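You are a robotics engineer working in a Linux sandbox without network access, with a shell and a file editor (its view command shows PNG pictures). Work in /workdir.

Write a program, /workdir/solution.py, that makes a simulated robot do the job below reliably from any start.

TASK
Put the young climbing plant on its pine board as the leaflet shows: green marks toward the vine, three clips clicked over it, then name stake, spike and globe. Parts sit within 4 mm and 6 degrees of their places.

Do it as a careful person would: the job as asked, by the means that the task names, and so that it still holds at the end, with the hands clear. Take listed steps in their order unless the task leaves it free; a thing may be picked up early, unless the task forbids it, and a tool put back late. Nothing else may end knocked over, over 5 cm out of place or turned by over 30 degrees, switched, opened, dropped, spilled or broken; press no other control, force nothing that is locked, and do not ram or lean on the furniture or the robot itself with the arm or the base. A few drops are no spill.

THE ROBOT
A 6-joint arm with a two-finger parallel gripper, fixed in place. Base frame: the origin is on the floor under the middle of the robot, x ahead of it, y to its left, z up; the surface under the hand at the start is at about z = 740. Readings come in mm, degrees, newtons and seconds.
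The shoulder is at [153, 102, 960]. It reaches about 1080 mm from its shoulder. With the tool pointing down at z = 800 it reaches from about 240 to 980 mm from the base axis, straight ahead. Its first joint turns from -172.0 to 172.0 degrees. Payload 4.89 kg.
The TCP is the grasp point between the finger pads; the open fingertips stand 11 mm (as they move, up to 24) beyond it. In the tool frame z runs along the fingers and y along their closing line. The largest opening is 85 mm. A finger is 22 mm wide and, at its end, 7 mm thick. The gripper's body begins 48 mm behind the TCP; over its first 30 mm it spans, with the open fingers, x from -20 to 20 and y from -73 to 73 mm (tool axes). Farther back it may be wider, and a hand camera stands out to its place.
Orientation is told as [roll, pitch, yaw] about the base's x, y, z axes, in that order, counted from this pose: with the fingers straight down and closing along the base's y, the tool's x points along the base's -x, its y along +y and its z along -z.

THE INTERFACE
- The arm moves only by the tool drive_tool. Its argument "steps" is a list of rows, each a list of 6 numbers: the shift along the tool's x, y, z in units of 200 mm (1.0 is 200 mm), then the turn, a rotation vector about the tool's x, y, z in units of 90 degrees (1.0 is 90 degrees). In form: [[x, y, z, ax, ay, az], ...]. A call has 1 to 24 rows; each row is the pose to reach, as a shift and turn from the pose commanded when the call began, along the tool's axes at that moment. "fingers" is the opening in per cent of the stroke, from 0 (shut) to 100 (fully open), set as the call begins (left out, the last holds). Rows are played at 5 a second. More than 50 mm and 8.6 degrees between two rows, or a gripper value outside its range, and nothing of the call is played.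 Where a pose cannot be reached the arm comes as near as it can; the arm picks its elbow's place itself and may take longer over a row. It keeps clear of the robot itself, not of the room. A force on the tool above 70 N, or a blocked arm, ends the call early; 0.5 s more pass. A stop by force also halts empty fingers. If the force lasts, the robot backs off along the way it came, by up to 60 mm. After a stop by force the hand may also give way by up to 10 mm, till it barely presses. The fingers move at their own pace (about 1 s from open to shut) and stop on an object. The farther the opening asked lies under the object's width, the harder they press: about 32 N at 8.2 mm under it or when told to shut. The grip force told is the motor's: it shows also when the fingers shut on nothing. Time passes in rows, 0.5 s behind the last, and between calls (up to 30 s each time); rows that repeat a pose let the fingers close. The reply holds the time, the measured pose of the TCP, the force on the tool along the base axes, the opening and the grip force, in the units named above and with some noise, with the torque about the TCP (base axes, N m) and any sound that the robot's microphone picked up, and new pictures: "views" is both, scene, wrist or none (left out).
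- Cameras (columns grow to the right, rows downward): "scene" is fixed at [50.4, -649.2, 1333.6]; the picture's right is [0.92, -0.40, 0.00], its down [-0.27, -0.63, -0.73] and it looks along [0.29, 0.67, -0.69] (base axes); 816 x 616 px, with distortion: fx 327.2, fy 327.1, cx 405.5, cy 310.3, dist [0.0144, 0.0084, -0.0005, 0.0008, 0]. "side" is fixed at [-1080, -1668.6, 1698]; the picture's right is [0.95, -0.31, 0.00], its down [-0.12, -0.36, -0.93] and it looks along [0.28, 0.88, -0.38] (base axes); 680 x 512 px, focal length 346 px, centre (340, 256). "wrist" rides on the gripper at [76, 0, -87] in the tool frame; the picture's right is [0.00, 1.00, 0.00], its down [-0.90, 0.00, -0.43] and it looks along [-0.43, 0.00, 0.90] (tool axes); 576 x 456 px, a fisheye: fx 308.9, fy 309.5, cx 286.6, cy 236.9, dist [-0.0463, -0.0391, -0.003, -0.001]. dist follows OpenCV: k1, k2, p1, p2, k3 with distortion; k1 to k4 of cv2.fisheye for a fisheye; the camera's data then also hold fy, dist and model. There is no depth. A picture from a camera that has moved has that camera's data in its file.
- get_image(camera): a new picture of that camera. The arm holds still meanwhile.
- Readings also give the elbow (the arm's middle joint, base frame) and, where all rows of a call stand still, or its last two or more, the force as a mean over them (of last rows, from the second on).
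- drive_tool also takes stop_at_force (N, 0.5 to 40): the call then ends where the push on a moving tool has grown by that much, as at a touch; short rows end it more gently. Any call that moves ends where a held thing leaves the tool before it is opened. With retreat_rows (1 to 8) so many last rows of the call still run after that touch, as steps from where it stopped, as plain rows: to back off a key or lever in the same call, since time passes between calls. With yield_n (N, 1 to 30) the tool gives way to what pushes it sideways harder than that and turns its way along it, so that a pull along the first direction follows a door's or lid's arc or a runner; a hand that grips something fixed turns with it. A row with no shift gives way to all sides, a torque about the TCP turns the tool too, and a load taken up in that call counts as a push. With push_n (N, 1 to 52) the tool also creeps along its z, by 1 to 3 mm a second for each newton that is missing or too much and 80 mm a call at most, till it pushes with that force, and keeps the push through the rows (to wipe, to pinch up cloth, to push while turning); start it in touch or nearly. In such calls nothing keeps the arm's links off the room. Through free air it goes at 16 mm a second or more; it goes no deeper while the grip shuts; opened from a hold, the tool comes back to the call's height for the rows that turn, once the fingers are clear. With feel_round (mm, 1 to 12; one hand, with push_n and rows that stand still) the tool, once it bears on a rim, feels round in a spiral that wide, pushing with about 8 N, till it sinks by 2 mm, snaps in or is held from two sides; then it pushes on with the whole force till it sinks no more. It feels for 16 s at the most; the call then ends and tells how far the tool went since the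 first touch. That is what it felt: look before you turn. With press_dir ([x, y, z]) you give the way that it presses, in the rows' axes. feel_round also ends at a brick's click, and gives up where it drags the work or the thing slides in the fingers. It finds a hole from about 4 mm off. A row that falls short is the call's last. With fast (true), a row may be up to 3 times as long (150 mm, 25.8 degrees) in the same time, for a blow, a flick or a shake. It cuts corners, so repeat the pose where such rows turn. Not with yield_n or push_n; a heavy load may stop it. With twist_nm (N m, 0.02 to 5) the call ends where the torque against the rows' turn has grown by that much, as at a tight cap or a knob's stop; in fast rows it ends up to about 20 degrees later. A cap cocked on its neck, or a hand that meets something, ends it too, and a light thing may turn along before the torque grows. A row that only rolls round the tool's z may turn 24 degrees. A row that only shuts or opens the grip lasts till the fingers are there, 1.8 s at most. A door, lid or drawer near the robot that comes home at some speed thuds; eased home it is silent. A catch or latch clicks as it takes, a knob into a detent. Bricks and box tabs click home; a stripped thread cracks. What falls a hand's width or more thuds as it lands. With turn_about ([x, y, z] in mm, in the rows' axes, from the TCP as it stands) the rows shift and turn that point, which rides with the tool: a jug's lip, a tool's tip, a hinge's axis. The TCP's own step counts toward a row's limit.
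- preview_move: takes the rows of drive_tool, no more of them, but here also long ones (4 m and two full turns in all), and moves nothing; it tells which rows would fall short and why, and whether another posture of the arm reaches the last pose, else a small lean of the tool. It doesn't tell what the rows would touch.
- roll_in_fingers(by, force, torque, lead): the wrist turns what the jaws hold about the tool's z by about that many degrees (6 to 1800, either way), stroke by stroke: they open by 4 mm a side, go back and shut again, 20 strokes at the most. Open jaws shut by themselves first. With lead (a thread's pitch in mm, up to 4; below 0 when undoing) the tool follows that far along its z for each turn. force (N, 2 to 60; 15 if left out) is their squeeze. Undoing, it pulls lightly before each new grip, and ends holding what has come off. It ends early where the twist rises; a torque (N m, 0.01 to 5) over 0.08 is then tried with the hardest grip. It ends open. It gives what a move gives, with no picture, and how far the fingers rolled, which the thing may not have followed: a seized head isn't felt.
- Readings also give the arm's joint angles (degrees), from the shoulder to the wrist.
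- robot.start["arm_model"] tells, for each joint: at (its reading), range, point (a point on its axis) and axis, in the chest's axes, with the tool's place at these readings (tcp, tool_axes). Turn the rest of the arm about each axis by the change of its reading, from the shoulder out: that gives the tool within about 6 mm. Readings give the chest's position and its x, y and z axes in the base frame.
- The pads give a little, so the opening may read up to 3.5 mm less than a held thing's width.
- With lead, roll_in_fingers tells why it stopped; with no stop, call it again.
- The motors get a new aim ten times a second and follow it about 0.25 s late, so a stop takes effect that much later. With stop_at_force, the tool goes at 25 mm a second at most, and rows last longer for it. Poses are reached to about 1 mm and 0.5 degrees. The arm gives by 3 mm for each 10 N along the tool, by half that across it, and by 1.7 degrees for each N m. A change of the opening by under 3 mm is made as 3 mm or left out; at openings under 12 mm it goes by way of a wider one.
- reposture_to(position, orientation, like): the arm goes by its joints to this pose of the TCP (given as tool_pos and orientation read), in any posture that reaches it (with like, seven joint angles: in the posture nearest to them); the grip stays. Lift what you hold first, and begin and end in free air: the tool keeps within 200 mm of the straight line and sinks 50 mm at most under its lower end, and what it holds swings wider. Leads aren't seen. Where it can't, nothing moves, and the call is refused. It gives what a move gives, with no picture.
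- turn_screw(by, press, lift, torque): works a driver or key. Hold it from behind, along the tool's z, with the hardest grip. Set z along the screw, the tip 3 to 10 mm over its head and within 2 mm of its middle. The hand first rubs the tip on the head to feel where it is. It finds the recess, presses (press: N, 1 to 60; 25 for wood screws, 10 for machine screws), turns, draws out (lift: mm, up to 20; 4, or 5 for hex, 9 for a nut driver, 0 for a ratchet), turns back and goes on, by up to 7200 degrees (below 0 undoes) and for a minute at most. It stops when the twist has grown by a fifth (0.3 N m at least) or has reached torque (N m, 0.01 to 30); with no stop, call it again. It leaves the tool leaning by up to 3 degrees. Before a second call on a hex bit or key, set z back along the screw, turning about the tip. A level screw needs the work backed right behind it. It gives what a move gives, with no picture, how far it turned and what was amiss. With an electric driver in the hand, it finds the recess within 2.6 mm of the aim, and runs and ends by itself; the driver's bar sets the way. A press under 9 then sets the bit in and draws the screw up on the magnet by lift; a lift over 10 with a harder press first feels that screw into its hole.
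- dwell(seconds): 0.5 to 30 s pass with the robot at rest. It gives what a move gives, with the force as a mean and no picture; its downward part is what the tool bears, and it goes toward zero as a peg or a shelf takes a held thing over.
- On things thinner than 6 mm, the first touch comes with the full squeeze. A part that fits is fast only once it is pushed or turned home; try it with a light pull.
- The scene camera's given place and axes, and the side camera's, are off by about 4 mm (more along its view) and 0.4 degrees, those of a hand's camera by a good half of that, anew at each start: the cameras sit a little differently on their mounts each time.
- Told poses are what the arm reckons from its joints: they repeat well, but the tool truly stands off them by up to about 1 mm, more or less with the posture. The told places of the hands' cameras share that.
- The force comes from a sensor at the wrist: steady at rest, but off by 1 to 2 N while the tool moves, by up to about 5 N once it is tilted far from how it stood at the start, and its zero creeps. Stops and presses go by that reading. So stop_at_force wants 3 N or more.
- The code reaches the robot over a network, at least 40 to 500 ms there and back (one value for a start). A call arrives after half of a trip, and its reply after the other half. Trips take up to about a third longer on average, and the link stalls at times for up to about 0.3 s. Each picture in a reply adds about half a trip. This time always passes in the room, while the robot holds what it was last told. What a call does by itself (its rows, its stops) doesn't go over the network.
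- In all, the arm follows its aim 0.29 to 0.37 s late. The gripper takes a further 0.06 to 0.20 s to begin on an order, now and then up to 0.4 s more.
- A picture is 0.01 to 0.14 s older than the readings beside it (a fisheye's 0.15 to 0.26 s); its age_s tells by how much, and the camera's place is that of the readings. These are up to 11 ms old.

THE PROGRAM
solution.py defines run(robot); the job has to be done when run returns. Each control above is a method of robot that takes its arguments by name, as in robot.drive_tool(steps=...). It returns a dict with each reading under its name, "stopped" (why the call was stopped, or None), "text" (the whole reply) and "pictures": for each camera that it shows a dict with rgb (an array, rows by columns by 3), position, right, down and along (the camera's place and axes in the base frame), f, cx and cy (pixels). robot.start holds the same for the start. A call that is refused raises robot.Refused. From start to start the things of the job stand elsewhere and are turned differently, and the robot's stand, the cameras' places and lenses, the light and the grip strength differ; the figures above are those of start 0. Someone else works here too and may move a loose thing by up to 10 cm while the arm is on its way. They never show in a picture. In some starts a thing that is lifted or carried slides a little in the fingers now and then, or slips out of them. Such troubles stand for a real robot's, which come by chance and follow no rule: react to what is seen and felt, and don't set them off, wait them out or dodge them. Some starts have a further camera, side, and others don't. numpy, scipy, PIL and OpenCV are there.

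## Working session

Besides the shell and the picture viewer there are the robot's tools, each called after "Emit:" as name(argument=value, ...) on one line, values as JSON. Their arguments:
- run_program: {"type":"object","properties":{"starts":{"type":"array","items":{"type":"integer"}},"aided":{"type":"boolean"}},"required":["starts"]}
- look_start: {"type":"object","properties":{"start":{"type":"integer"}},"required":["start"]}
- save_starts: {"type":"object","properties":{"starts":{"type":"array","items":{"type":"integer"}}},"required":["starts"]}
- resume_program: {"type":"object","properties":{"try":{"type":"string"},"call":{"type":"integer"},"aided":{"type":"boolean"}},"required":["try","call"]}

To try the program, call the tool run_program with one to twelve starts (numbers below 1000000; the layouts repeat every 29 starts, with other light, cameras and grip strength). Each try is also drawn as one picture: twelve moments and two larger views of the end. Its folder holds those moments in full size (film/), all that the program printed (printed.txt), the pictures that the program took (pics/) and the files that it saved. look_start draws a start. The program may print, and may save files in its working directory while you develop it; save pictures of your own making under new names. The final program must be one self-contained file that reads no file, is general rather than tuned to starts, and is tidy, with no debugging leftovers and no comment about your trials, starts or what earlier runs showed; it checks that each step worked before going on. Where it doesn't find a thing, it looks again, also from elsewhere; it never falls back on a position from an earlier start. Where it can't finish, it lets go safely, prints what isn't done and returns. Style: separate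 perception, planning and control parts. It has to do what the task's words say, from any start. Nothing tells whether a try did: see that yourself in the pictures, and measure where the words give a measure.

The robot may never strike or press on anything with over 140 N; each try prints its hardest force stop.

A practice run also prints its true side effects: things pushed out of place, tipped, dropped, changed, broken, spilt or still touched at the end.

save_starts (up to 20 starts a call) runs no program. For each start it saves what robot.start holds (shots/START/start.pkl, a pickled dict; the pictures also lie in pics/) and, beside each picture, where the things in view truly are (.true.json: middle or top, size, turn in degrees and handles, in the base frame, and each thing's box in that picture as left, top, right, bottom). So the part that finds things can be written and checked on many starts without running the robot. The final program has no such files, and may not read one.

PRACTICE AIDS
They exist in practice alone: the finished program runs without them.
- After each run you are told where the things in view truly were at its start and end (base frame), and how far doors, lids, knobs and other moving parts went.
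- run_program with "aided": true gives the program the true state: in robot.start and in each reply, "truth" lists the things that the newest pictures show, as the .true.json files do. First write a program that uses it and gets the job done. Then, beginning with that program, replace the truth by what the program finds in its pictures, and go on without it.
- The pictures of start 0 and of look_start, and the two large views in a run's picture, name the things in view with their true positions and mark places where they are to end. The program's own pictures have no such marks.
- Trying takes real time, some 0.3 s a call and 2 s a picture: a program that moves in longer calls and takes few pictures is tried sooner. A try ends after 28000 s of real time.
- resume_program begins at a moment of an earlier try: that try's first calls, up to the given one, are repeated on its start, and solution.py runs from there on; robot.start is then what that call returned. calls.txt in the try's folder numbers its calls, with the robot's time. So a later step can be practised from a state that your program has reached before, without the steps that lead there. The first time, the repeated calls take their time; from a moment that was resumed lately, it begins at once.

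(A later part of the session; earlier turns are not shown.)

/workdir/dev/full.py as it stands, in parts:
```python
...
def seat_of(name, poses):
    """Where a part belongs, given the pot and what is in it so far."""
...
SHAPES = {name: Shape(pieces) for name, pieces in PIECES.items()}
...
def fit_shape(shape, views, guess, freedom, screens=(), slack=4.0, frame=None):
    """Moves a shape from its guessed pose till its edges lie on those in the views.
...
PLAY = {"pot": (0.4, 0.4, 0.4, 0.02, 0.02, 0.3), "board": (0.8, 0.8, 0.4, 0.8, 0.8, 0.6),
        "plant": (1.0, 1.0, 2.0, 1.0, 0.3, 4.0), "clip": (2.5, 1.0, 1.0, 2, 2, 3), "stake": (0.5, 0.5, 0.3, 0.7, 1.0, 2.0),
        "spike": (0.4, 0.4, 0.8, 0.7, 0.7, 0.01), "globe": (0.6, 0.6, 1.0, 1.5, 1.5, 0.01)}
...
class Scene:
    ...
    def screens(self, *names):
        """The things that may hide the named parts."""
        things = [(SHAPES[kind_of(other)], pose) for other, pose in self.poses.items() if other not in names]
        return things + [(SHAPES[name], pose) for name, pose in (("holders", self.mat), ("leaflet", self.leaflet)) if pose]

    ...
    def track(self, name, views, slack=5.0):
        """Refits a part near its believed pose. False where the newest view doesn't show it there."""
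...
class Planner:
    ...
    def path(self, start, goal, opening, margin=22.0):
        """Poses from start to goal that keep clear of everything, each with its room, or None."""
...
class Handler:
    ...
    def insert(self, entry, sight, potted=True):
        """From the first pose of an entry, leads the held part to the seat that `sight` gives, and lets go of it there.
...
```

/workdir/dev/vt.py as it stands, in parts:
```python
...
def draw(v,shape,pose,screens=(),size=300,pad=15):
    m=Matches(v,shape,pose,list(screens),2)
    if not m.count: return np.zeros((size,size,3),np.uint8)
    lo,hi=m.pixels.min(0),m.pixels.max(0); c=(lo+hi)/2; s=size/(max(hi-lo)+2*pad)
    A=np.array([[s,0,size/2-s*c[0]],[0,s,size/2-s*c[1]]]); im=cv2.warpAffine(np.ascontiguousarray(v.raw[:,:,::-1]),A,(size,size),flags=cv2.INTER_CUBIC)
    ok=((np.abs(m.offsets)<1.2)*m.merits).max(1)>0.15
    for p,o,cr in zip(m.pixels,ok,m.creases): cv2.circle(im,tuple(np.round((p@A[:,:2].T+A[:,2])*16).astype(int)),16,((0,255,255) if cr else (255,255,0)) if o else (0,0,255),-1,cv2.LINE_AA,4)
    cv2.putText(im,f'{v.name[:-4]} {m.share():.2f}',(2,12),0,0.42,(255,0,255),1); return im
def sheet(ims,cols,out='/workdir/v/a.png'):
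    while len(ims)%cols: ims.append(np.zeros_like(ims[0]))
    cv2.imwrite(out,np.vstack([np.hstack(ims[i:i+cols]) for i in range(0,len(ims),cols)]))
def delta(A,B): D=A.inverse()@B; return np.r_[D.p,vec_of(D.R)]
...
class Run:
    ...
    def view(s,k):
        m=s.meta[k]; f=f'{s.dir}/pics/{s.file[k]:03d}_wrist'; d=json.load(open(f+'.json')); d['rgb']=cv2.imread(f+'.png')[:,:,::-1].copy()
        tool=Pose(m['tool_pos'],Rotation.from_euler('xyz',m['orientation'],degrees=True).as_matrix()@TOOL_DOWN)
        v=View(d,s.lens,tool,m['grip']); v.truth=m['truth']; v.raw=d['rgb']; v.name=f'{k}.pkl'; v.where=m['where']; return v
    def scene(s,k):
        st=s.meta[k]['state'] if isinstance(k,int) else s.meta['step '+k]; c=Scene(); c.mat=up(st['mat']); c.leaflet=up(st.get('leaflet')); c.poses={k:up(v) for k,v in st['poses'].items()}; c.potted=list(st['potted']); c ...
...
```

```bash
cd /workdir && cat dev/vt.py | head -60; cat src/30_vision.py | sed -n 230,420p; grep -h "track board" runs/{092,093,105}_start*/printed.txt | awk '{for(i=1;i<=NF;i++) if($i=="ok"||$i=="NO"){split($(i+1),a,"/"); print int(a[1]*20)/20, $NF}}' | sort | uniq -c | sort -k2,2n | head -20
```

```text
import sys,glob,json,time; sys.path.insert(0,'/workdir/dev')
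from lib import *
np.set_printoptions(precision=2,suppress=True,linewidth=170)
def loadv(f,lens):
    d=pickle.load(open(f,'rb'))
    tool=Pose(d['tool_pos'],Rotation.from_euler('xyz',d['orientation'],degrees=True).as_matrix()@TOOL_DOWN)
    v=View(d,lens,tool,d['grip']); v.truth=d.get('truth'); v.raw=d['rgb']; v.name=f.split('/')[-1]; return v
def start_truth(n): return true_poses(json.load(open(f'/workdir/shots/{n}/pics/000_scene.true.json'))['things'])
def setcast(lens,views,M):
    P=M(box_points((-140,-400,0),(140,400,0.01),20))[None]; t=[]
    for v in views:
        px=v.project(P); ok=v.read(v.open_area,px)>0.9; t.append(np.log(v.read(v.rgb,px)[ok]+14))
    t=np.vstack(t); lens.cast=np.median(t-t.mean(1,keepdims=True),axis=0)
def draw(v,shape,pose,screens=(),size=300,pad=15):
    m=Matches(v,shape,pose,list(screens),2)
    if not m.count: return np.zeros((size,size,3),np.uint8)
    lo,hi=m.pixels.min(0),m.pixels.max(0); c=(lo+hi)/2; s=size/(max(hi-lo)+2*pad)
    A=np.array([[s,0,size/2-s*c[0]],[0,s,size/2-s*c[1]]]); im=cv2.warpAffine(np.ascontiguousarray(v.raw[:,:,::-1]),A,(size,size),flags=cv2.INTER_CUBIC)
    ok=((np.abs(m.offsets)<1.2)*m.merits).max(1)>0.15
    for p,o,cr in zip(m.pixels,ok,m.creases): cv2.circle(im,tuple(np.round((p@A[:,:2].T+A[:,2])*16).astype(int)),16,((0,255,255) if cr else (255,255,0)) if o else (0,0,255),-1,cv2.LINE_AA,4)
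    cv2.putText(im,f'{v.name[:-4]} {m.share():.2f}',(2,12),0,0.42,(255,0,255),1); return im
def sheet(ims,cols,out='/workdir/v/a.png'):
    while len(ims)%cols: ims.append(np.zeros_like(ims[0]))
    cv2.imwrite(out,np.vstack([np.hstack(ims[i:i+cols]) for i in range(0,len(ims),cols)]))
def delta(A,B): D=A.inverse()@B; return np.r_[D.p,vec_of(D.R)]
def resid(views,shape,pose,screens=()):
    R={}
    for v in views:
        m=Matches(v,shape,pose,list(screens),3)
        if not m.count: continue
        g,t=m.pull(np.zeros(m.count),1.0); sc=np.linalg.norm(pose(m.points)-v.pose.p,axis=1)/309
        for k in set(m.materials):
            r=(m.materials==k)&(t>0.5)&~m.creases; R.setdefault(k,[]).extend((g*sc)[r])
    return {str(k):(round(float(np.median(v)),2),round(float(np.std(v)),2)) for k,v in R.items() if len(v)}
def run_lens(n):
    x,c=pickle.load(open('/workdir/dev/mounts.pkl','rb'))[n]; l=Lens(); l.mount=Pose(x[:3],rot_vec(x[3:])); l.cast=c; return l
def why(pl,pose,opening,ignore=()):
    q=pl.kin.joints(pose)
    if q is None:
        k=copy.copy(pl.kin); k.LOW=np.full(6,-999); k.HIGH=np.full(6,999); q=k.joints(pose); return f'kin {None if q is None else q.round(0)}'
    o=copy.copy(pl); out={}
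    o.things={'x':Blob([(9e3,0,0)],1)}; out['base']=o.room(pose,opening,ignore); o.mat=None; o.floor=749.01; out['self']=o.room(pose,opening,ignore); o.mat=pl.mat; o.floor=pl.floor
    for n,t in pl.things.items():
        o.things={n:t}; r=o.room(pose,opening,ignore)
        if r<out['base']-1e-6: out[n]=r
    return ' '.join(f'{k}:{v:.0f}' for k,v in out.items() if v<15)
def up(x): return None if x is None else Pose(*x)
class Run:
    def __init__(s,name):
        s.dir=sorted(glob.glob(f'/workdir/runs/{name}*'))[0]; s.meta=pickle.load(open(s.dir+'/meta.pkl','rb')); s.n=int(s.dir.split('start')[-1]); s.keys=[k for k in s.meta if isinstance(k,int)]
        st=s.meta[s.keys[-1]]['state']; s.lens=Lens(up(st['mount'])); s.lens.cast=st['cast']; s.first=s.keys[0]
        have=sorted(int(f.split('/')[-1].split('_')[0]) for f in glob.glob(s.dir+'/pics/*_wrist.png')); s.file=dict(zip(s.keys,have[-len(s.keys):]))
    def view(s,k):
        m=s.meta[k]; f=f'{s.dir}/pics/{s.file[k]:03d}_wrist'; d=json.load(open(f+'.json')); d['rgb']=cv2.imread(f+'.png')[:,:,::-1].copy()
        tool=Pose(m['tool_pos'],Rotation.from_euler('xyz',m['orientation'],degrees=True).as_matrix()@TOOL_DOWN)
        v=View(d,s.lens,tool,m['grip']); v.truth=m['truth']; v.raw=d['rgb']; v.name=f'{k}.pkl'; v.where=m['where']; return v
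    def scene(s,k):
        st=s.meta[k]['state'] if isinstance(k,int) else s.meta['step '+k]; c=Scene(); c.mat=up(st['mat']); c.leaflet=up(st.get('leaflet')); c.poses={k:up(v) for k,v in st['poses'].items()}; c.potted=list(st['potted']); c.held=st['held']; c.hold=up(st['hold']); return c
    def after(s,k): return s.scene(min(x for x in s.keys if x>k))
KEY={'pot':('nursery',(0,0,62.5)),'board':('pine',(0,0,200)),'plant':('climbing',(8,0,169)),'stake':('name',(0,0,44)),'spike':('spike',(0,0,39)),'globe':('globe',(0,0,48)),'clip':('clip',(0,0,0))}


SHAPES = {name: Shape(pieces) for name, pieces in PIECES.items()}


class Sighting:
    """A fitted pose, the share of its expected edges that were found, and how many were in view: per view and in all."""

    def __init__(self, pose, matches):
        self.pose = pose
        self.shares = np.array([match.share() if match.count else 0.0 for match in matches])
        self.counts = np.array([match.count for match in matches])
        weights = self.counts * [match.breadth() if match.count else 0.0 for match in matches]
        self.count = int(weights.sum())
        self.share = float(self.shares @ weights / max(weights.sum(), 1))


class Matches:
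    """The edges of a shape that one view should show, and the edges that it does show near them."""

    def __init__(self, view, shape, pose, screens, reach):
        eye = view.pose.p
        scale = np.linalg.norm(eye - pose(shape.centre)) / view.focal[0]
        points, outward, materials, creases = shape.outline(pose.local(eye), max(2.5 * scale, shape.reach / 45))
        world, outward = pose(points), outward @ pose.R.T
        pixels = view.project(world)
        shown = view.covers(pixels)
        for screen, place in view.screens + screens:
            for side in (-1.2, 1.2):
                beside = world[shown] + side * scale * outward[shown]
                shown[shown] = ~screen.hides(place.local(eye), place.local(beside), 3.0)
        self.view, self.outline, self.points, self.pixels = view, pixels, points[shown], pixels[shown]
        self.count = len(self.points)
        if self.count:
            along = np.cross(unit(world - eye), outward)[shown]
            tangents = unit(view.project(world[shown] + 0.1 * along) - self.pixels)[:, ::-1] * (1, -1)
            sense = np.sum(tangents * (view.project(world[shown] + 0.1 * outward[shown]) - self.pixels), axis=1)
            self.normals = tangents * np.sign(sense)[:, None]
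            self.materials, self.creases = materials[shown], creases[shown]
            self.offsets, self.merits = view.edges(self.pixels, self.normals, self.materials, self.creases, reach)

    def shifts(self, pose):
        """How far the edge points move along their normals with the shape placed so."""
        return np.sum((self.view.project(pose(self.points)) - self.pixels) * self.normals, axis=1)

    def pull(self, shifts, spread):
        """The gap from each edge point to the edges near it, and the trust in that gap."""
        gaps = self.offsets - shifts[:, None]
        weights = self.merits * np.exp(-0.5 * (gaps / spread) ** 2)
        total = weights.sum(axis=1)
        return np.sum(weights * gaps, axis=1) / (total + 1e-9), total / (total + 0.25)

    def breadth(self):
        """How far the view counts as evidence: little where the shape is a mere line, which any edge would match."""
        return max(float(ramp(min(cv2.minAreaRect(self.outline.astype(np.float32))[1]), 3, 8)), 0.25)

    def share(self):
        found = ((np.abs(self.offsets) < 1.2) * ramp(self.merits, 0.05, 0.3)).max(axis=1)
        return float(np.average(found, weights=np.where(self.creases, 0.2, 1.0)))


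def fit_shape(shape, views, guess, freedom, screens=(), slack=4.0, frame=None):
    """Moves a shape from its guessed pose till its edges lie on those in the views.

    `freedom` tells how far it may stray along and about the axes of `frame`, `slack` how far off its edges may be.
    """
    frame = frame or guess
    held = frame.inverse() @ guess
    prior, state = np.array(freedom, float), np.zeros(6)

    def spread_in(view, size):
        return float(np.clip(size * view.focal[0] / np.linalg.norm(view.pose.p - guess(shape.centre)), 0.7, 14.0))

    for size in [slack * 0.45 ** k for k in range(6) if slack * 0.45 ** k > 0.6] + [min(slack, 0.35), 0.0]:
        pose = frame.nudged(state) @ held
        matches = [Matches(view, shape, pose, list(screens), math.ceil(2.2 * spread_in(view, size))) for view in views]
        seen = [match for match in matches if match.count]
        if not seen or not size:
            break
        nudged = [frame.nudged(state + 0.05 * axis) @ held for axis in np.eye(6)]
        rates = [np.column_stack([match.shifts(other) for other in nudged]) / 0.05 for match in seen]
        step = np.zeros(6)
        for narrowing in np.geomspace(1.0, 0.5, 8):
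            normal, right = np.diag(prior ** -2.0), -(state + step) / prior ** 2
            for match, rate in zip(seen, rates):
                spread = spread_in(match.view, size * narrowing)
                gaps, trust = match.pull(rate @ step, spread)
                weights = trust * min(1.0, 80 / match.count) / (0.5 * spread + 0.2) ** 2
                normal, right = normal + (rate.T * weights) @ rate, right + (rate.T * weights) @ gaps
            step += np.linalg.solve(normal, right)
        state += step
    return Sighting(pose, matches)
      4 0.1 look_closely<locate
      1 0.15 look_closely<locate
      1 0.2 locate<take
      3 0.3 locate<take
      1 0.35 locate<take
      2 0.45 sight_seat<insert
      2 0.45 sits<seat
      1 0.6 sight_seat<insert
      1 0.6 sight_seat<is_home
      1 0.65 sight_seat<click
      5 0.65 sight_seat<is_home
      5 0.65 sits<seat
      7 0.65 sight_seat<insert
      1 0.7 pick<pick
      3 0.7 sight_seat<click
     11 0.7 sits<seat
     14 0.7 sight_seat<is_home
     15 0.7 sight_seat<insert
      4 0.75 pick<pick
      5 0.75 sight_seat<click
```

```bash
cd /workdir && grep -H "track board NO.*\(sight_seat\|sits\)" runs/*_start*/printed.txt | cut -c1-170; cat > /tmp/t.py <<'E'
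import sys; sys.path.insert(0,'/workdir/dev')
from vt import *
R=Run('105_start212'); ims=[]
for k in (263,269,275):
    v=R.view(k); c=R.scene(k); c.shares={}; c.by_tab=False
    v.screens.append((SHAPES['clip'], v.tool@c.hold))
    c.track('pot',[v],3.0); g=seat_of('board',c.poses)
    for slack in (4.0,2.0,1.0):
        s=fit_shape(SHAPES['board'],[v],g,PLAY['board'],c.screens('board'),slack); print(k,slack,s.share,s.count,delta(g,s.pose))
        if slack>1: ims.append(draw(v,SHAPES['board'],s.pose,c.screens('board'),size=480))
sheet(ims[::2]+ims[1::2],3)
E
python3 /tmp/t.py
```

```text
runs/078_start119/printed.txt:[630 1009s] track board NO 0.23/44 e[-24.4 -17.5   4.4] y-3.1 t86/85 sight_seat<insert
runs/092_start171/printed.txt:[147 317s] track board NO 0.49/65 e[ 0.7  2.3 -0.4] y0.9 t89/89 sits<seat
runs/093_start188/printed.txt:[162 334s] track board NO 0.48/69 e[ 0.4  0.9 -0.6] y0.6 t89/89 sits<seat
runs/105_start212/printed.txt:[263 658s] track board NO 0.49/93 e[ 2.5 -1.9 -0.8] y0.2 t90/90 sight_seat<insert
runs/105_start212/printed.txt:[269 669s] track board NO 0.46/96 e[ 2.6 -2.  -0.7] y0.0 t90/90 sight_seat<insert
263 4.0 0.49019550059431344 93 [ 0.4  -1.58  0.31 -1.22 -0.57  0.01]
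263 2.0 0.7913071562846502 72 [-0.15 -0.08 -0.51  0.18  0.26  0.02]
263 1.0 0.7910336305697759 72 [-0.13 -0.08 -0.48  0.18  0.27  0.01]
269 4.0 0.46248657644415897 96 [ 0.91  0.64  0.19 -0.83 -0.65 -0.02]
269 2.0 0.7305547224508749 74 [-0.01 -0.35 -0.52  0.04  0.36  0.07]
269 1.0 0.7344950779279074 75 [-0.   -0.33 -0.49  0.04  0.32  0.06]
275 4.0 0.8066879835807614 72 [ 0.3  -0.89 -0.5  -0.07  0.19  0.07]
275 2.0 0.8063034914020035 72 [ 0.26 -0.89 -0.5  -0.07  0.19  0.07]
275 1.0 0.8083338892708222 72 [ 0.3  -0.83 -0.48 -0.05  0.18  0.07]
```

View /workdir/v/a.png

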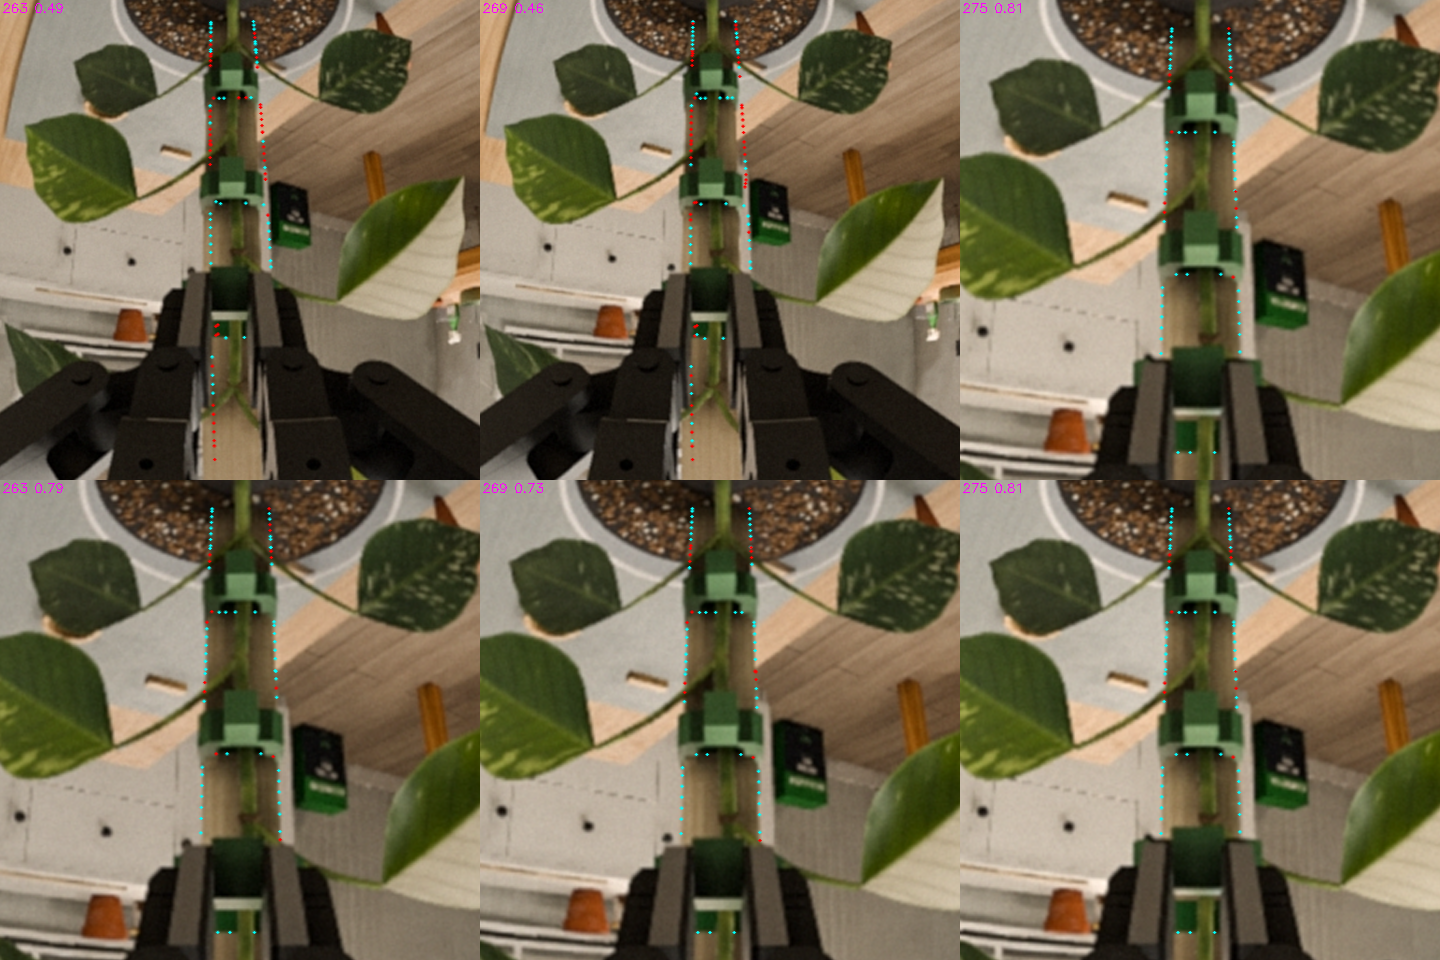

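```bash
cd /workdir && grep -n "def track" -A48 src/37_scene.py && cat /tmp/t.py
```

```text
179:    def track(self, name, views, slack=5.0):
180-        """Refits a part near its believed pose. False where the newest view doesn't show it there."""
181-        guess = self.poses[name]
182-        if name in self.potted:
183-            guess = guess if name == "plant" else seat_of(name, self.poses)
184-            sighting = fit_shape(close_shape(name), views, guess, PLAY[kind_of(name)], self.screens(name), slack)
185-        elif name == "pot" and self.potted:
186-            steady = Pose.upright(*guess.p[:2], MAT_TOP, guess.yaw)
187-            sighting = self.fit(name, views, steady, PLAY["pot"], min(slack, 3.0))
188-            if sighting.share < 0.75:
189-                moved = self.fit(name, views, self.fit_resting(name, views, guess, 7.0).pose, PLAY["pot"], 2.0)
190-                sighting = moved if moved.count > 60 and moved.share > sighting.share + 0.1 else sighting
191-        else:
192-            sighting = self.fit_resting(name, views, guess, slack)
193-        if not convincing(name, sighting):
194-            sighting = None if name in self.potted else self._second_opinion(name, views[-1], sighting)
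195-        return self.accept(name, sighting)
196-
197-    def _second_opinion(self, name, view, sighting):
198-        """Upholds a doubtful sighting where the newest view alone agrees with it or, as in glare, shows nothing better."""
199-        if sighting.counts[-1] < 12:
200-            return None
201-        rival = self.fit(name, [view], sighting.pose, (10, 10, 0.5, 0.5, 0.5, 10), 10.0, Pose(sighting.pose.p))
202-        if convincing(name, rival) and np.all(np.less(rival.pose.gap_to(sighting.pose), (3, 4))):
203-            return rival
204-        return sighting if sighting.shares[-1] > max(FAINT, rival.share - 0.15) else None
205-
206-    def find(self, name, views, near=None, bar=0.0):
207-        """Searches the whole bench, or round a point, for a part that rests as usual; its share has to beat `bar`."""
208-        return self.accept(name, self._sight_resting(name, views, near, max(bar, CONVINCING[kind_of(name)] + 0.1)))
209-
210-    def trace_of(self, name, views):
211-        """The likeliest place of a part that the views show too faintly to be sure of it, if any."""
212-        sighting = self._sight_resting(name, views, None, FAINT)
213-        return sighting and sighting.pose(SHAPES[kind_of(name)].centre)
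214-
215-    def _sight_resting(self, name, views, near, bar):
216-        kind = kind_of(name)
217-        chart = Chart(views, self.mat, *self._area(name, near), 2.5, self.screens(name))
218-        count = 8 if kind in ("clip", "stake") else 3
219-        guesses = [(score, guess) for score, guess in chart.guesses(kind, count) if score > 0.25]
220-        if kind == "stake":
221-            guesses.insert(0, (0.6, self.mat @ STAKE_IN_HOLDER))
222-        if name == "pot" and self.potted:
223-            guesses += [(score, Pose(guess.p, self.poses["pot"].R @ rot_z(turn)))
224-                        for score, guess in guesses for turn in (0, 10, -10, 22, -22)]
225-        return self._choose(name, guesses, functools.partial(self.fit_resting, name, views, slack=7.0), bar)
226-
227-    def find_fallen(self, name, views, near=None, bar=0.0):
import sys; sys.path.insert(0,'/workdir/dev')
from vt import *
R=Run('105_start212'); ims=[]
for k in (263,269,275):
    v=R.view(k); c=R.scene(k); c.shares={}; c.by_tab=False
    v.screens.append((SHAPES['clip'], v.tool@c.hold))
    c.track('pot',[v],3.0); g=seat_of('board',c.poses)
    for slack in (4.0,2.0,1.0):
        s=fit_shape(SHAPES['board'],[v],g,PLAY['board'],c.screens('board'),slack); print(k,slack,s.share,s.count,delta(g,s.pose))
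        if slack>1: ims.append(draw(v,SHAPES['board'],s.pose,c.screens('board'),size=480))
sheet(ims[::2]+ims[1::2],3)
```

```bash
cd /workdir && wc -l src/* && cat dev/mk.sh && grep -n "track(" src/*.py
```

```text
   212 src/10_geometry.py
   165 src/20_parts.py
   321 src/30_vision.py
   155 src/35_search.py
    94 src/36_volume.py
   311 src/37_scene.py
   166 src/40_arm.py
   199 src/45_world.py
   501 src/50_plans.py
   109 src/60_control.py
   336 src/70_handling.py
   260 src/90_job.py
  2829 total
#!/bin/bash
# mk.sh [experiment]: dev/lib.py and solution.py from src/
cd /workdir; cat $(ls src/[0-8]*.py) dev/devlib.py > dev/lib.py
if [ -n "$1" ]; then cat dev/lib.py dev/$1.py > solution.py; else cat src/*.py > solution.py; fi
src/37_scene.py:179:    def track(self, name, views, slack=5.0):
src/37_scene.py:280:            if near and matches.count >= 30 and matches.share() < 0.3 and not self.track(name, [view]):
src/70_handling.py:158:                if not scene.track(name, views):
src/70_handling.py:177:            share = scene.shares[name] if views and scene.track(name, views) else 0.0
src/70_handling.py:203:        if not scene.track(name, views + [self.look(name)], 3.0) or planned.gap_to(scene.poses[name])[0] > 6:
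src/90_job.py:54:            if scene.track("pot", [self.look("pot")]) and pot.gap_to(scene.poses["pot"])[0] < 4:
src/90_job.py:80:        seen = not overlooks(view.tool, scene.poses["pot"]) or scene.track("pot", [view], 3.0)
src/90_job.py:82:            seen = scene.track(parent, [view], 4.0)
src/90_job.py:120:            scene.track("pot", [view], 3.0)
src/90_job.py:122:                scene.track(parent_of(name), [view], 4.0)
src/90_job.py:123:            if scene.track(name, views + [view]):
src/90_job.py:153:            if (scene.track(name, [view], 3.0) or checked) and self.squeeze(pinch_pose(name, scene.poses), pinch):
```

```bash
cd /workdir && cat src/30_vision.py
```

```text
# ======================================================================================
# Perception: pictures, colours and the fitting of shapes
# ======================================================================================

def ramp(value, zero, one):
    return np.clip((value - zero) / (one - zero), 0, 1)


# How well a shade fits a material, from its logarithmic brightness, warmth and greenness beside the grey mat's.
MATERIALS = {
    "green": lambda light, warm, green: ramp(green, 0.05, 0.17),
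    "foliage": lambda light, warm, green: ramp(green, 0.03, 0.12),
    "blue": lambda light, warm, green: ramp(warm, -0.07, -0.2),
    "clay": lambda light, warm, green: ramp(0.35 * warm - green, 0.0, 0.3),
    "red": lambda light, warm, green: np.maximum(ramp(0.1 * warm - green, 0.06, 0.11), ramp(warm, 0.7, 0.95)),
    "plastic": lambda light, warm, green: ramp(green - 0.3 * np.maximum(warm, 0), 0.04, 0.14),
    "grey": lambda light, warm, green: ramp(np.hypot(warm, 2 * green), 0.22, 0.08),
    "wood": lambda light, warm, green: ramp(warm, 0.12, 0.3) * ramp(green, 0.2, 0.1),
    "pale": lambda light, warm, green: ramp(light, -0.15, 0.3) * ramp(warm, 0.3, 0.1) * ramp(green, 0.15, 0.05),
    "dark": lambda light, warm, green: ramp(light, -0.35, -0.7) * ramp(warm, 0.5, 0.25) * ramp(green, 0.15, 0.05),
    "hole": lambda light, warm, green: ramp(light, -0.8, -1.5),
    "soil": lambda light, warm, green: np.maximum(ramp(light, -0.25, -0.65), ramp(warm, 0.3, 0.5)),
}
SEE_THROUGH = ("hole", "soil")


def camera_pose(picture):
    left, _, right = np.linalg.svd(np.column_stack([picture[axis] for axis in ("right", "down", "along")]))
    return Pose(picture["position"], left @ right)


def leaves_move_along(before, after):
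    """Whether leaves go along with the hand, from two pictures of a fixed camera, each with the place of the hand."""
    masks, places = [], []
    for picture, point in (before, after):
        shades = np.log(cv2.GaussianBlur(np.array(picture["rgb"], np.float32), (0, 0), 1.0) + 14)
        excess = shades[..., 1:2] - shades[..., ::2]
        local = camera_pose(picture).local(point - 110 * Z)
        places.append(picture["f"] * local[:2] / local[2] + (picture["cx"], picture["cy"]))
        centre, radius = tuple(places[-1].astype(int).tolist()), int(290 * picture["f"] / local[2])
        near = cv2.circle(np.zeros(shades.shape[:2]), centre, radius, 1, -1)
        masks.append(near * np.all(excess > np.median(excess, axis=(0, 1)) + (0.06, 0.1), axis=2))
    gone, come = (mask * (1 - cv2.dilate(other, np.ones((5, 5)))) for mask, other in (masks, masks[::-1]))
    return np.sum(gone * ndimage.shift(cv2.dilate(come, np.ones((9, 9))), (places[0] - places[1])[::-1], order=0)) > 30


class Lens:
    """What the hand camera has learnt about itself: where it sits on the tool, and its colour cast."""

    def __init__(self, mount):
        self.mount = mount
        self.cast = np.zeros(3, np.float32)

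    def centre_on_pads(self, views):
        """Shifts the mount so that the open finger pads are seen where they are."""
        errors = []
        for view in map(copy.copy, views):
            view.screens = []
            pads = fit_shape(SHAPES["open pads"], [view], view.tool, (4, 4, 4, 0.01, 0.01, 0.01), slack=4.0)
            if pads.share > 0.5:
                errors.append(view.tool.local(pads.pose.p))
        if errors:
            self.mount = self.mount.shifted(-np.median(errors, axis=0))


class View:
    """A picture of the hand camera, and where it was taken."""

    FIELD = 56.0

    def __init__(self, picture, lens, tool, opening):
        self.lens, self.tool = lens, Pose(tool.p, camera_pose(picture).R @ lens.mount.R.T)
        self.screens = [(Hand.at(opening).shape, self.tool)]
        self.focal = np.array([picture["f"], picture["fy"]])
        self.centre = np.array([picture["cx"], picture["cy"]])
        self.dist = np.r_[np.array(picture["dist"])[::-1], 1.0]
        self.rgb = cv2.GaussianBlur(np.array(picture["rgb"], np.float32), (0, 0), 0.6)
        height, width = self.rgb.shape[:2]
        middle = self.rgb[height // 10:height * 6 // 10:3, width // 6:-width // 6:3]
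        self.level = float(np.median(np.log(middle.mean(axis=2) + 14)))
        self._open = None

    @property
    def pose(self):
        return self.tool @ self.lens.mount

    def pixels(self, local):
        """Where points, given in the camera's frame, appear in the picture."""
        off = np.hypot(local[..., 0], local[..., 1]) + 1e-9
        angle = np.minimum(np.arctan2(off, local[..., 2]), 1.15)
        return local[..., :2] * (angle * np.polyval(self.dist, angle * angle) / off)[..., None] * self.focal + self.centre

    def project(self, points):
        return self.pixels(self.pose.local(points))

    def covers(self, pixels, border=4.0):
        angle = math.radians(self.FIELD)
        radius = self.focal[0] * angle * np.polyval(self.dist, angle * angle)
        size = np.array(self.rgb.shape[1::-1]) - 1
        return (np.all((pixels > border) & (pixels < size - border), axis=-1)
                & (np.linalg.norm(pixels - self.centre, axis=-1) < radius - border))

    @property
    def open_area(self):
        """A mask of the pixels that show the room, and not the hand or what it holds."""
        if self._open is None:
            rows, columns = np.indices(self.rgb.shape[:2])
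            mask = self.covers(np.dstack([columns, rows])).astype(np.uint8)
            for shape, place in self.screens:
                for corners in shape.corners:
                    cv2.fillConvexPoly(mask, cv2.convexHull(self.project(place(corners)).astype(np.int32)), 0)
            self._open = cv2.erode(mask, np.ones((7, 7), np.uint8)).astype(np.float32)
        return self._open

    def free_depth(self, things, blinding):
        """For each pixel, how far one sees before a known thing is in the way; 0 where that is of a blinding material."""
        depth = np.full(self.rgb.shape[:2], 9000, np.float32)
        pieces = [(self.pose.local(place(corners)), material in blinding)
                  for shape, place in things for corners, material in zip(shape.corners, shape.materials)]
        for local, blind in sorted(pieces, key=lambda piece: -np.linalg.norm(piece[0], axis=1).max()):
            outline = cv2.convexHull(self.pixels(local).astype(np.int32))
            cv2.fillConvexPoly(depth, outline, 0.0 if blind else np.linalg.norm(local, axis=1).mean())
        return cv2.erode(depth, np.ones((3, 3))) * self.open_area

    @staticmethod
    def read(image, pixels):
        pixels = pixels.astype(np.float32)
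        return cv2.remap(image, pixels[..., 0], pixels[..., 1], cv2.INTER_LINEAR)

    def shade(self, rgb):
        red, green, blue = np.moveaxis(np.log(rgb + 14) - self.lens.cast, -1, 0)
        return (red + green + blue) / 3 - self.level, red - blue, green - (red + blue) / 2

    def edges(self, pixels, normals, materials, creases, reach):
        """For each expected edge point: offsets along its normal at which the picture has an edge, and their merit."""
        steps = np.arange(-reach - 2, reach + 2.1, 0.5)
        line = pixels[:, None] + steps[:, None] * normals[:, None]
        side = normals[:, None, ::-1] * (1, -1)
        profile = sum(self.read(self.rgb, line + k * side) for k in (-1, 0, 1)) / 3
        slope = np.linalg.norm(profile[:, 2:] - profile[:, :-2], axis=2)
        before, here, after = slope[:, 2:-4], slope[:, 3:-3], slope[:, 4:-2]
        offsets = steps[4:-4] + 0.25 * np.clip((after - before) / np.maximum(2 * here - before - after, 1e-6), -1, 1)
        contrast = here / (profile[:, 4:-4].mean(axis=2) + 40)
        merit = ((here >= before) & (here > after)) * ramp(contrast, 0.02, 0.1)
        shades = self.shade(profile)
        for material in set(materials):
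            rows = materials == material
            likeness = MATERIALS[material](*(shade[rows] for shade in shades))
            inside, outside = likeness[:, :-8], likeness[:, 8:]
            if material == "pale":
                fitting = 0.5 * ramp(shades[2][rows, :-8], 0.15, 0.05) * (1 + ramp(inside - outside, -0.1, 0.1))
            else:
                fitting = np.sqrt(inside) * (0.15 + 0.85 * ramp(inside - outside, -0.05, 0.3))
            merit[rows] *= np.where(creases[rows, None], 0.5 * np.sqrt(inside * outside), fitting)
        best = np.argsort(-merit, axis=1)[:, :6]
        return np.take_along_axis(offsets, best, 1), np.take_along_axis(merit, best, 1)


class Shape:
    """Convex pieces of known materials, whose edges can be looked for in pictures."""

    def __init__(self, pieces):
        planes, edges, self.first = [], [], []
        for index, (_, corners) in enumerate(pieces):
            hull = ConvexHull(corners)
            self.first.append(sum(map(len, planes)))
            planes.append(hull.equations[np.unique(hull.equations.round(4), axis=0, return_index=True)[1]])
            for face, others in enumerate(hull.neighbors):
                for k, other in enumerate(others):
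                    normals = hull.equations[[face, other], :3]
                    if other > face and normals[0] @ normals[1] < 0.9999:
                        edges.append(np.r_[corners[np.delete(hull.simplices[face], k)].ravel(), normals.ravel(), index])
        edges = np.array(edges)
        self.planes = np.vstack(planes)
        self.ends, self.normals = edges[:, :6].reshape(-1, 2, 3), edges[:, 6:12].reshape(-1, 2, 3)
        self.owner = edges[:, 12].astype(int)
        self.materials = np.array([material for material, _ in pieces])
        self.solid = ~np.isin(self.materials, SEE_THROUGH)
        self.corners = [corners for _, corners in pieces]
        corners = np.vstack(self.corners)
        self.centre = (corners.min(axis=0) + corners.max(axis=0)) / 2
        self.reach = np.linalg.norm(corners - self.centre, axis=1).max()

    def lead(self, eye, points):
        """For each point and piece: how far before the point its line of sight enters the piece, or -inf."""
        far = np.linalg.norm(points - eye, axis=1, keepdims=True)
        rate = (((points - eye) / far) @ self.planes[:, :3].T).astype(np.float32) + np.float32(1e-9)
        meet = -(self.planes[:, :3] @ eye + self.planes[:, 3]).astype(np.float32) / rate
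        enter = np.maximum.reduceat(np.where(rate < 0, meet, 0), self.first, axis=1)
        leave = np.minimum.reduceat(np.where(rate > 0, meet, np.inf), self.first, axis=1)
        return np.where(enter < leave, far - enter, -np.inf)

    def hides(self, eye, points, slack=1.5):
        hidden = np.zeros(len(points), bool)
        rays = unit(points - eye)
        passing = np.linalg.norm(np.cross(rays, self.centre - eye), axis=1) < self.reach
        if passing.any():
            hidden[passing] = (self.lead(eye, points[passing])[:, self.solid] > slack).any(axis=1)
        return hidden

    def outline(self, eye, step):
        """Points on the edges seen from the eye, their outward directions, materials, and which are mere creases."""
        facing = np.einsum("ijk,ik->ij", self.normals, unit(eye - self.ends.mean(axis=1)))
        rim = facing[:, 0] * facing[:, 1] < 0
        sharp = np.sum(self.normals[:, 0] * self.normals[:, 1], axis=1) < 0.5
        crease = (facing.min(axis=1) > 0.25) & sharp & np.isin(self.materials[self.owner], ("green", "clay"))
        chosen = np.flatnonzero((rim | crease) & np.isin(self.materials[self.owner], list(MATERIALS)))
        lengths = np.linalg.norm(self.ends[chosen, 1] - self.ends[chosen, 0], axis=1)
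        stations = np.cumsum(lengths)
        marks = np.arange(step / 2, stations[-1], step)
        index = np.searchsorted(stations, marks)
        share = np.clip((stations[index] - marks) / lengths[index], 0.1, 0.9)[:, None]
        edge = chosen[index]
        run = self.ends[edge, 1] - self.ends[edge, 0]
        points = self.ends[edge, 0] + share * run
        across = np.cross(unit(run), unit(points - eye))
        sidelong = np.linalg.norm(across, axis=1) > 0.3
        outward = unit(across) * np.sign(np.sum(across * self.normals[edge].sum(axis=1), axis=1) + 1e-9)[:, None]
        materials, crease = self.materials[self.owner[edge]], crease[edge]
        lead = self.lead(eye, points + 0.35 * outward)
        alike = (lead > -np.inf) & (self.materials == materials[:, None])
        shown = np.where(crease, ~(lead[:, self.solid] > 1.5).any(axis=1), ~(alike | (lead > 2.0) & self.solid).any(axis=1))
        for face in (0, 1):
            beside = points[crease] + 0.3 * self.normals[edge[crease], face] - 0.3 * self.normals[edge[crease], 1 - face]
            shown[crease] &= ~self.hides(eye, beside, 0.0)
        shown &= sidelong
        return points[shown], outward[shown], materials[shown], crease[shown]


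SHAPES = {name: Shape(pieces) for name, pieces in PIECES.items()}


class Sighting:
    """A fitted pose, the share of its expected edges that were found, and how many were in view: per view and in all."""

    def __init__(self, pose, matches):
        self.pose = pose
        self.shares = np.array([match.share() if match.count else 0.0 for match in matches])
        self.counts = np.array([match.count for match in matches])
        weights = self.counts * [match.breadth() if match.count else 0.0 for match in matches]
        self.count = int(weights.sum())
        self.share = float(self.shares @ weights / max(weights.sum(), 1))


class Matches:
    """The edges of a shape that one view should show, and the edges that it does show near them."""

    def __init__(self, view, shape, pose, screens, reach):
        eye = view.pose.p
        scale = np.linalg.norm(eye - pose(shape.centre)) / view.focal[0]
        points, outward, materials, creases = shape.outline(pose.local(eye), max(2.5 * scale, shape.reach / 45))
        world, outward = pose(points), outward @ pose.R.T
        pixels = view.project(world)
        shown = view.covers(pixels)
        for screen, place in view.screens + screens:
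            for side in (-1.2, 1.2):
                beside = world[shown] + side * scale * outward[shown]
                shown[shown] = ~screen.hides(place.local(eye), place.local(beside), 3.0)
        self.view, self.outline, self.points, self.pixels = view, pixels, points[shown], pixels[shown]
        self.count = len(self.points)
        if self.count:
            along = np.cross(unit(world - eye), outward)[shown]
            tangents = unit(view.project(world[shown] + 0.1 * along) - self.pixels)[:, ::-1] * (1, -1)
            sense = np.sum(tangents * (view.project(world[shown] + 0.1 * outward[shown]) - self.pixels), axis=1)
            self.normals = tangents * np.sign(sense)[:, None]
            self.materials, self.creases = materials[shown], creases[shown]
            self.offsets, self.merits = view.edges(self.pixels, self.normals, self.materials, self.creases, reach)

    def shifts(self, pose):
        """How far the edge points move along their normals with the shape placed so."""
        return np.sum((self.view.project(pose(self.points)) - self.pixels) * self.normals, axis=1)

    def pull(self, shifts, spread):
        """The gap from each edge point to the edges near it, and the trust in that gap."""
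        gaps = self.offsets - shifts[:, None]
        weights = self.merits * np.exp(-0.5 * (gaps / spread) ** 2)
        total = weights.sum(axis=1)
        return np.sum(weights * gaps, axis=1) / (total + 1e-9), total / (total + 0.25)

    def breadth(self):
        """How far the view counts as evidence: little where the shape is a mere line, which any edge would match."""
        return max(float(ramp(min(cv2.minAreaRect(self.outline.astype(np.float32))[1]), 3, 8)), 0.25)

    def share(self):
        found = ((np.abs(self.offsets) < 1.2) * ramp(self.merits, 0.05, 0.3)).max(axis=1)
        return float(np.average(found, weights=np.where(self.creases, 0.2, 1.0)))


def fit_shape(shape, views, guess, freedom, screens=(), slack=4.0, frame=None):
    """Moves a shape from its guessed pose till its edges lie on those in the views.

    `freedom` tells how far it may stray along and about the axes of `frame`, `slack` how far off its edges may be.
    """
    frame = frame or guess
    held = frame.inverse() @ guess
    prior, state = np.array(freedom, float), np.zeros(6)

    def spread_in(view, size):
        return float(np.clip(size * view.focal[0] / np.linalg.norm(view.pose.p - guess(shape.centre)), 0.7, 14.0))

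    for size in [slack * 0.45 ** k for k in range(6) if slack * 0.45 ** k > 0.6] + [min(slack, 0.35), 0.0]:
        pose = frame.nudged(state) @ held
        matches = [Matches(view, shape, pose, list(screens), math.ceil(2.2 * spread_in(view, size))) for view in views]
        seen = [match for match in matches if match.count]
        if not seen or not size:
            break
        nudged = [frame.nudged(state + 0.05 * axis) @ held for axis in np.eye(6)]
        rates = [np.column_stack([match.shifts(other) for other in nudged]) / 0.05 for match in seen]
        step = np.zeros(6)
        for narrowing in np.geomspace(1.0, 0.5, 8):
            normal, right = np.diag(prior ** -2.0), -(state + step) / prior ** 2
            for match, rate in zip(seen, rates):
                spread = spread_in(match.view, size * narrowing)
                gaps, trust = match.pull(rate @ step, spread)
                weights = trust * min(1.0, 80 / match.count) / (0.5 * spread + 0.2) ** 2
                normal, right = normal + (rate.T * weights) @ rate, right + (rate.T * weights) @ gaps
            step += np.linalg.solve(normal, right)
        state += step
    return Sighting(pose, matches)
```

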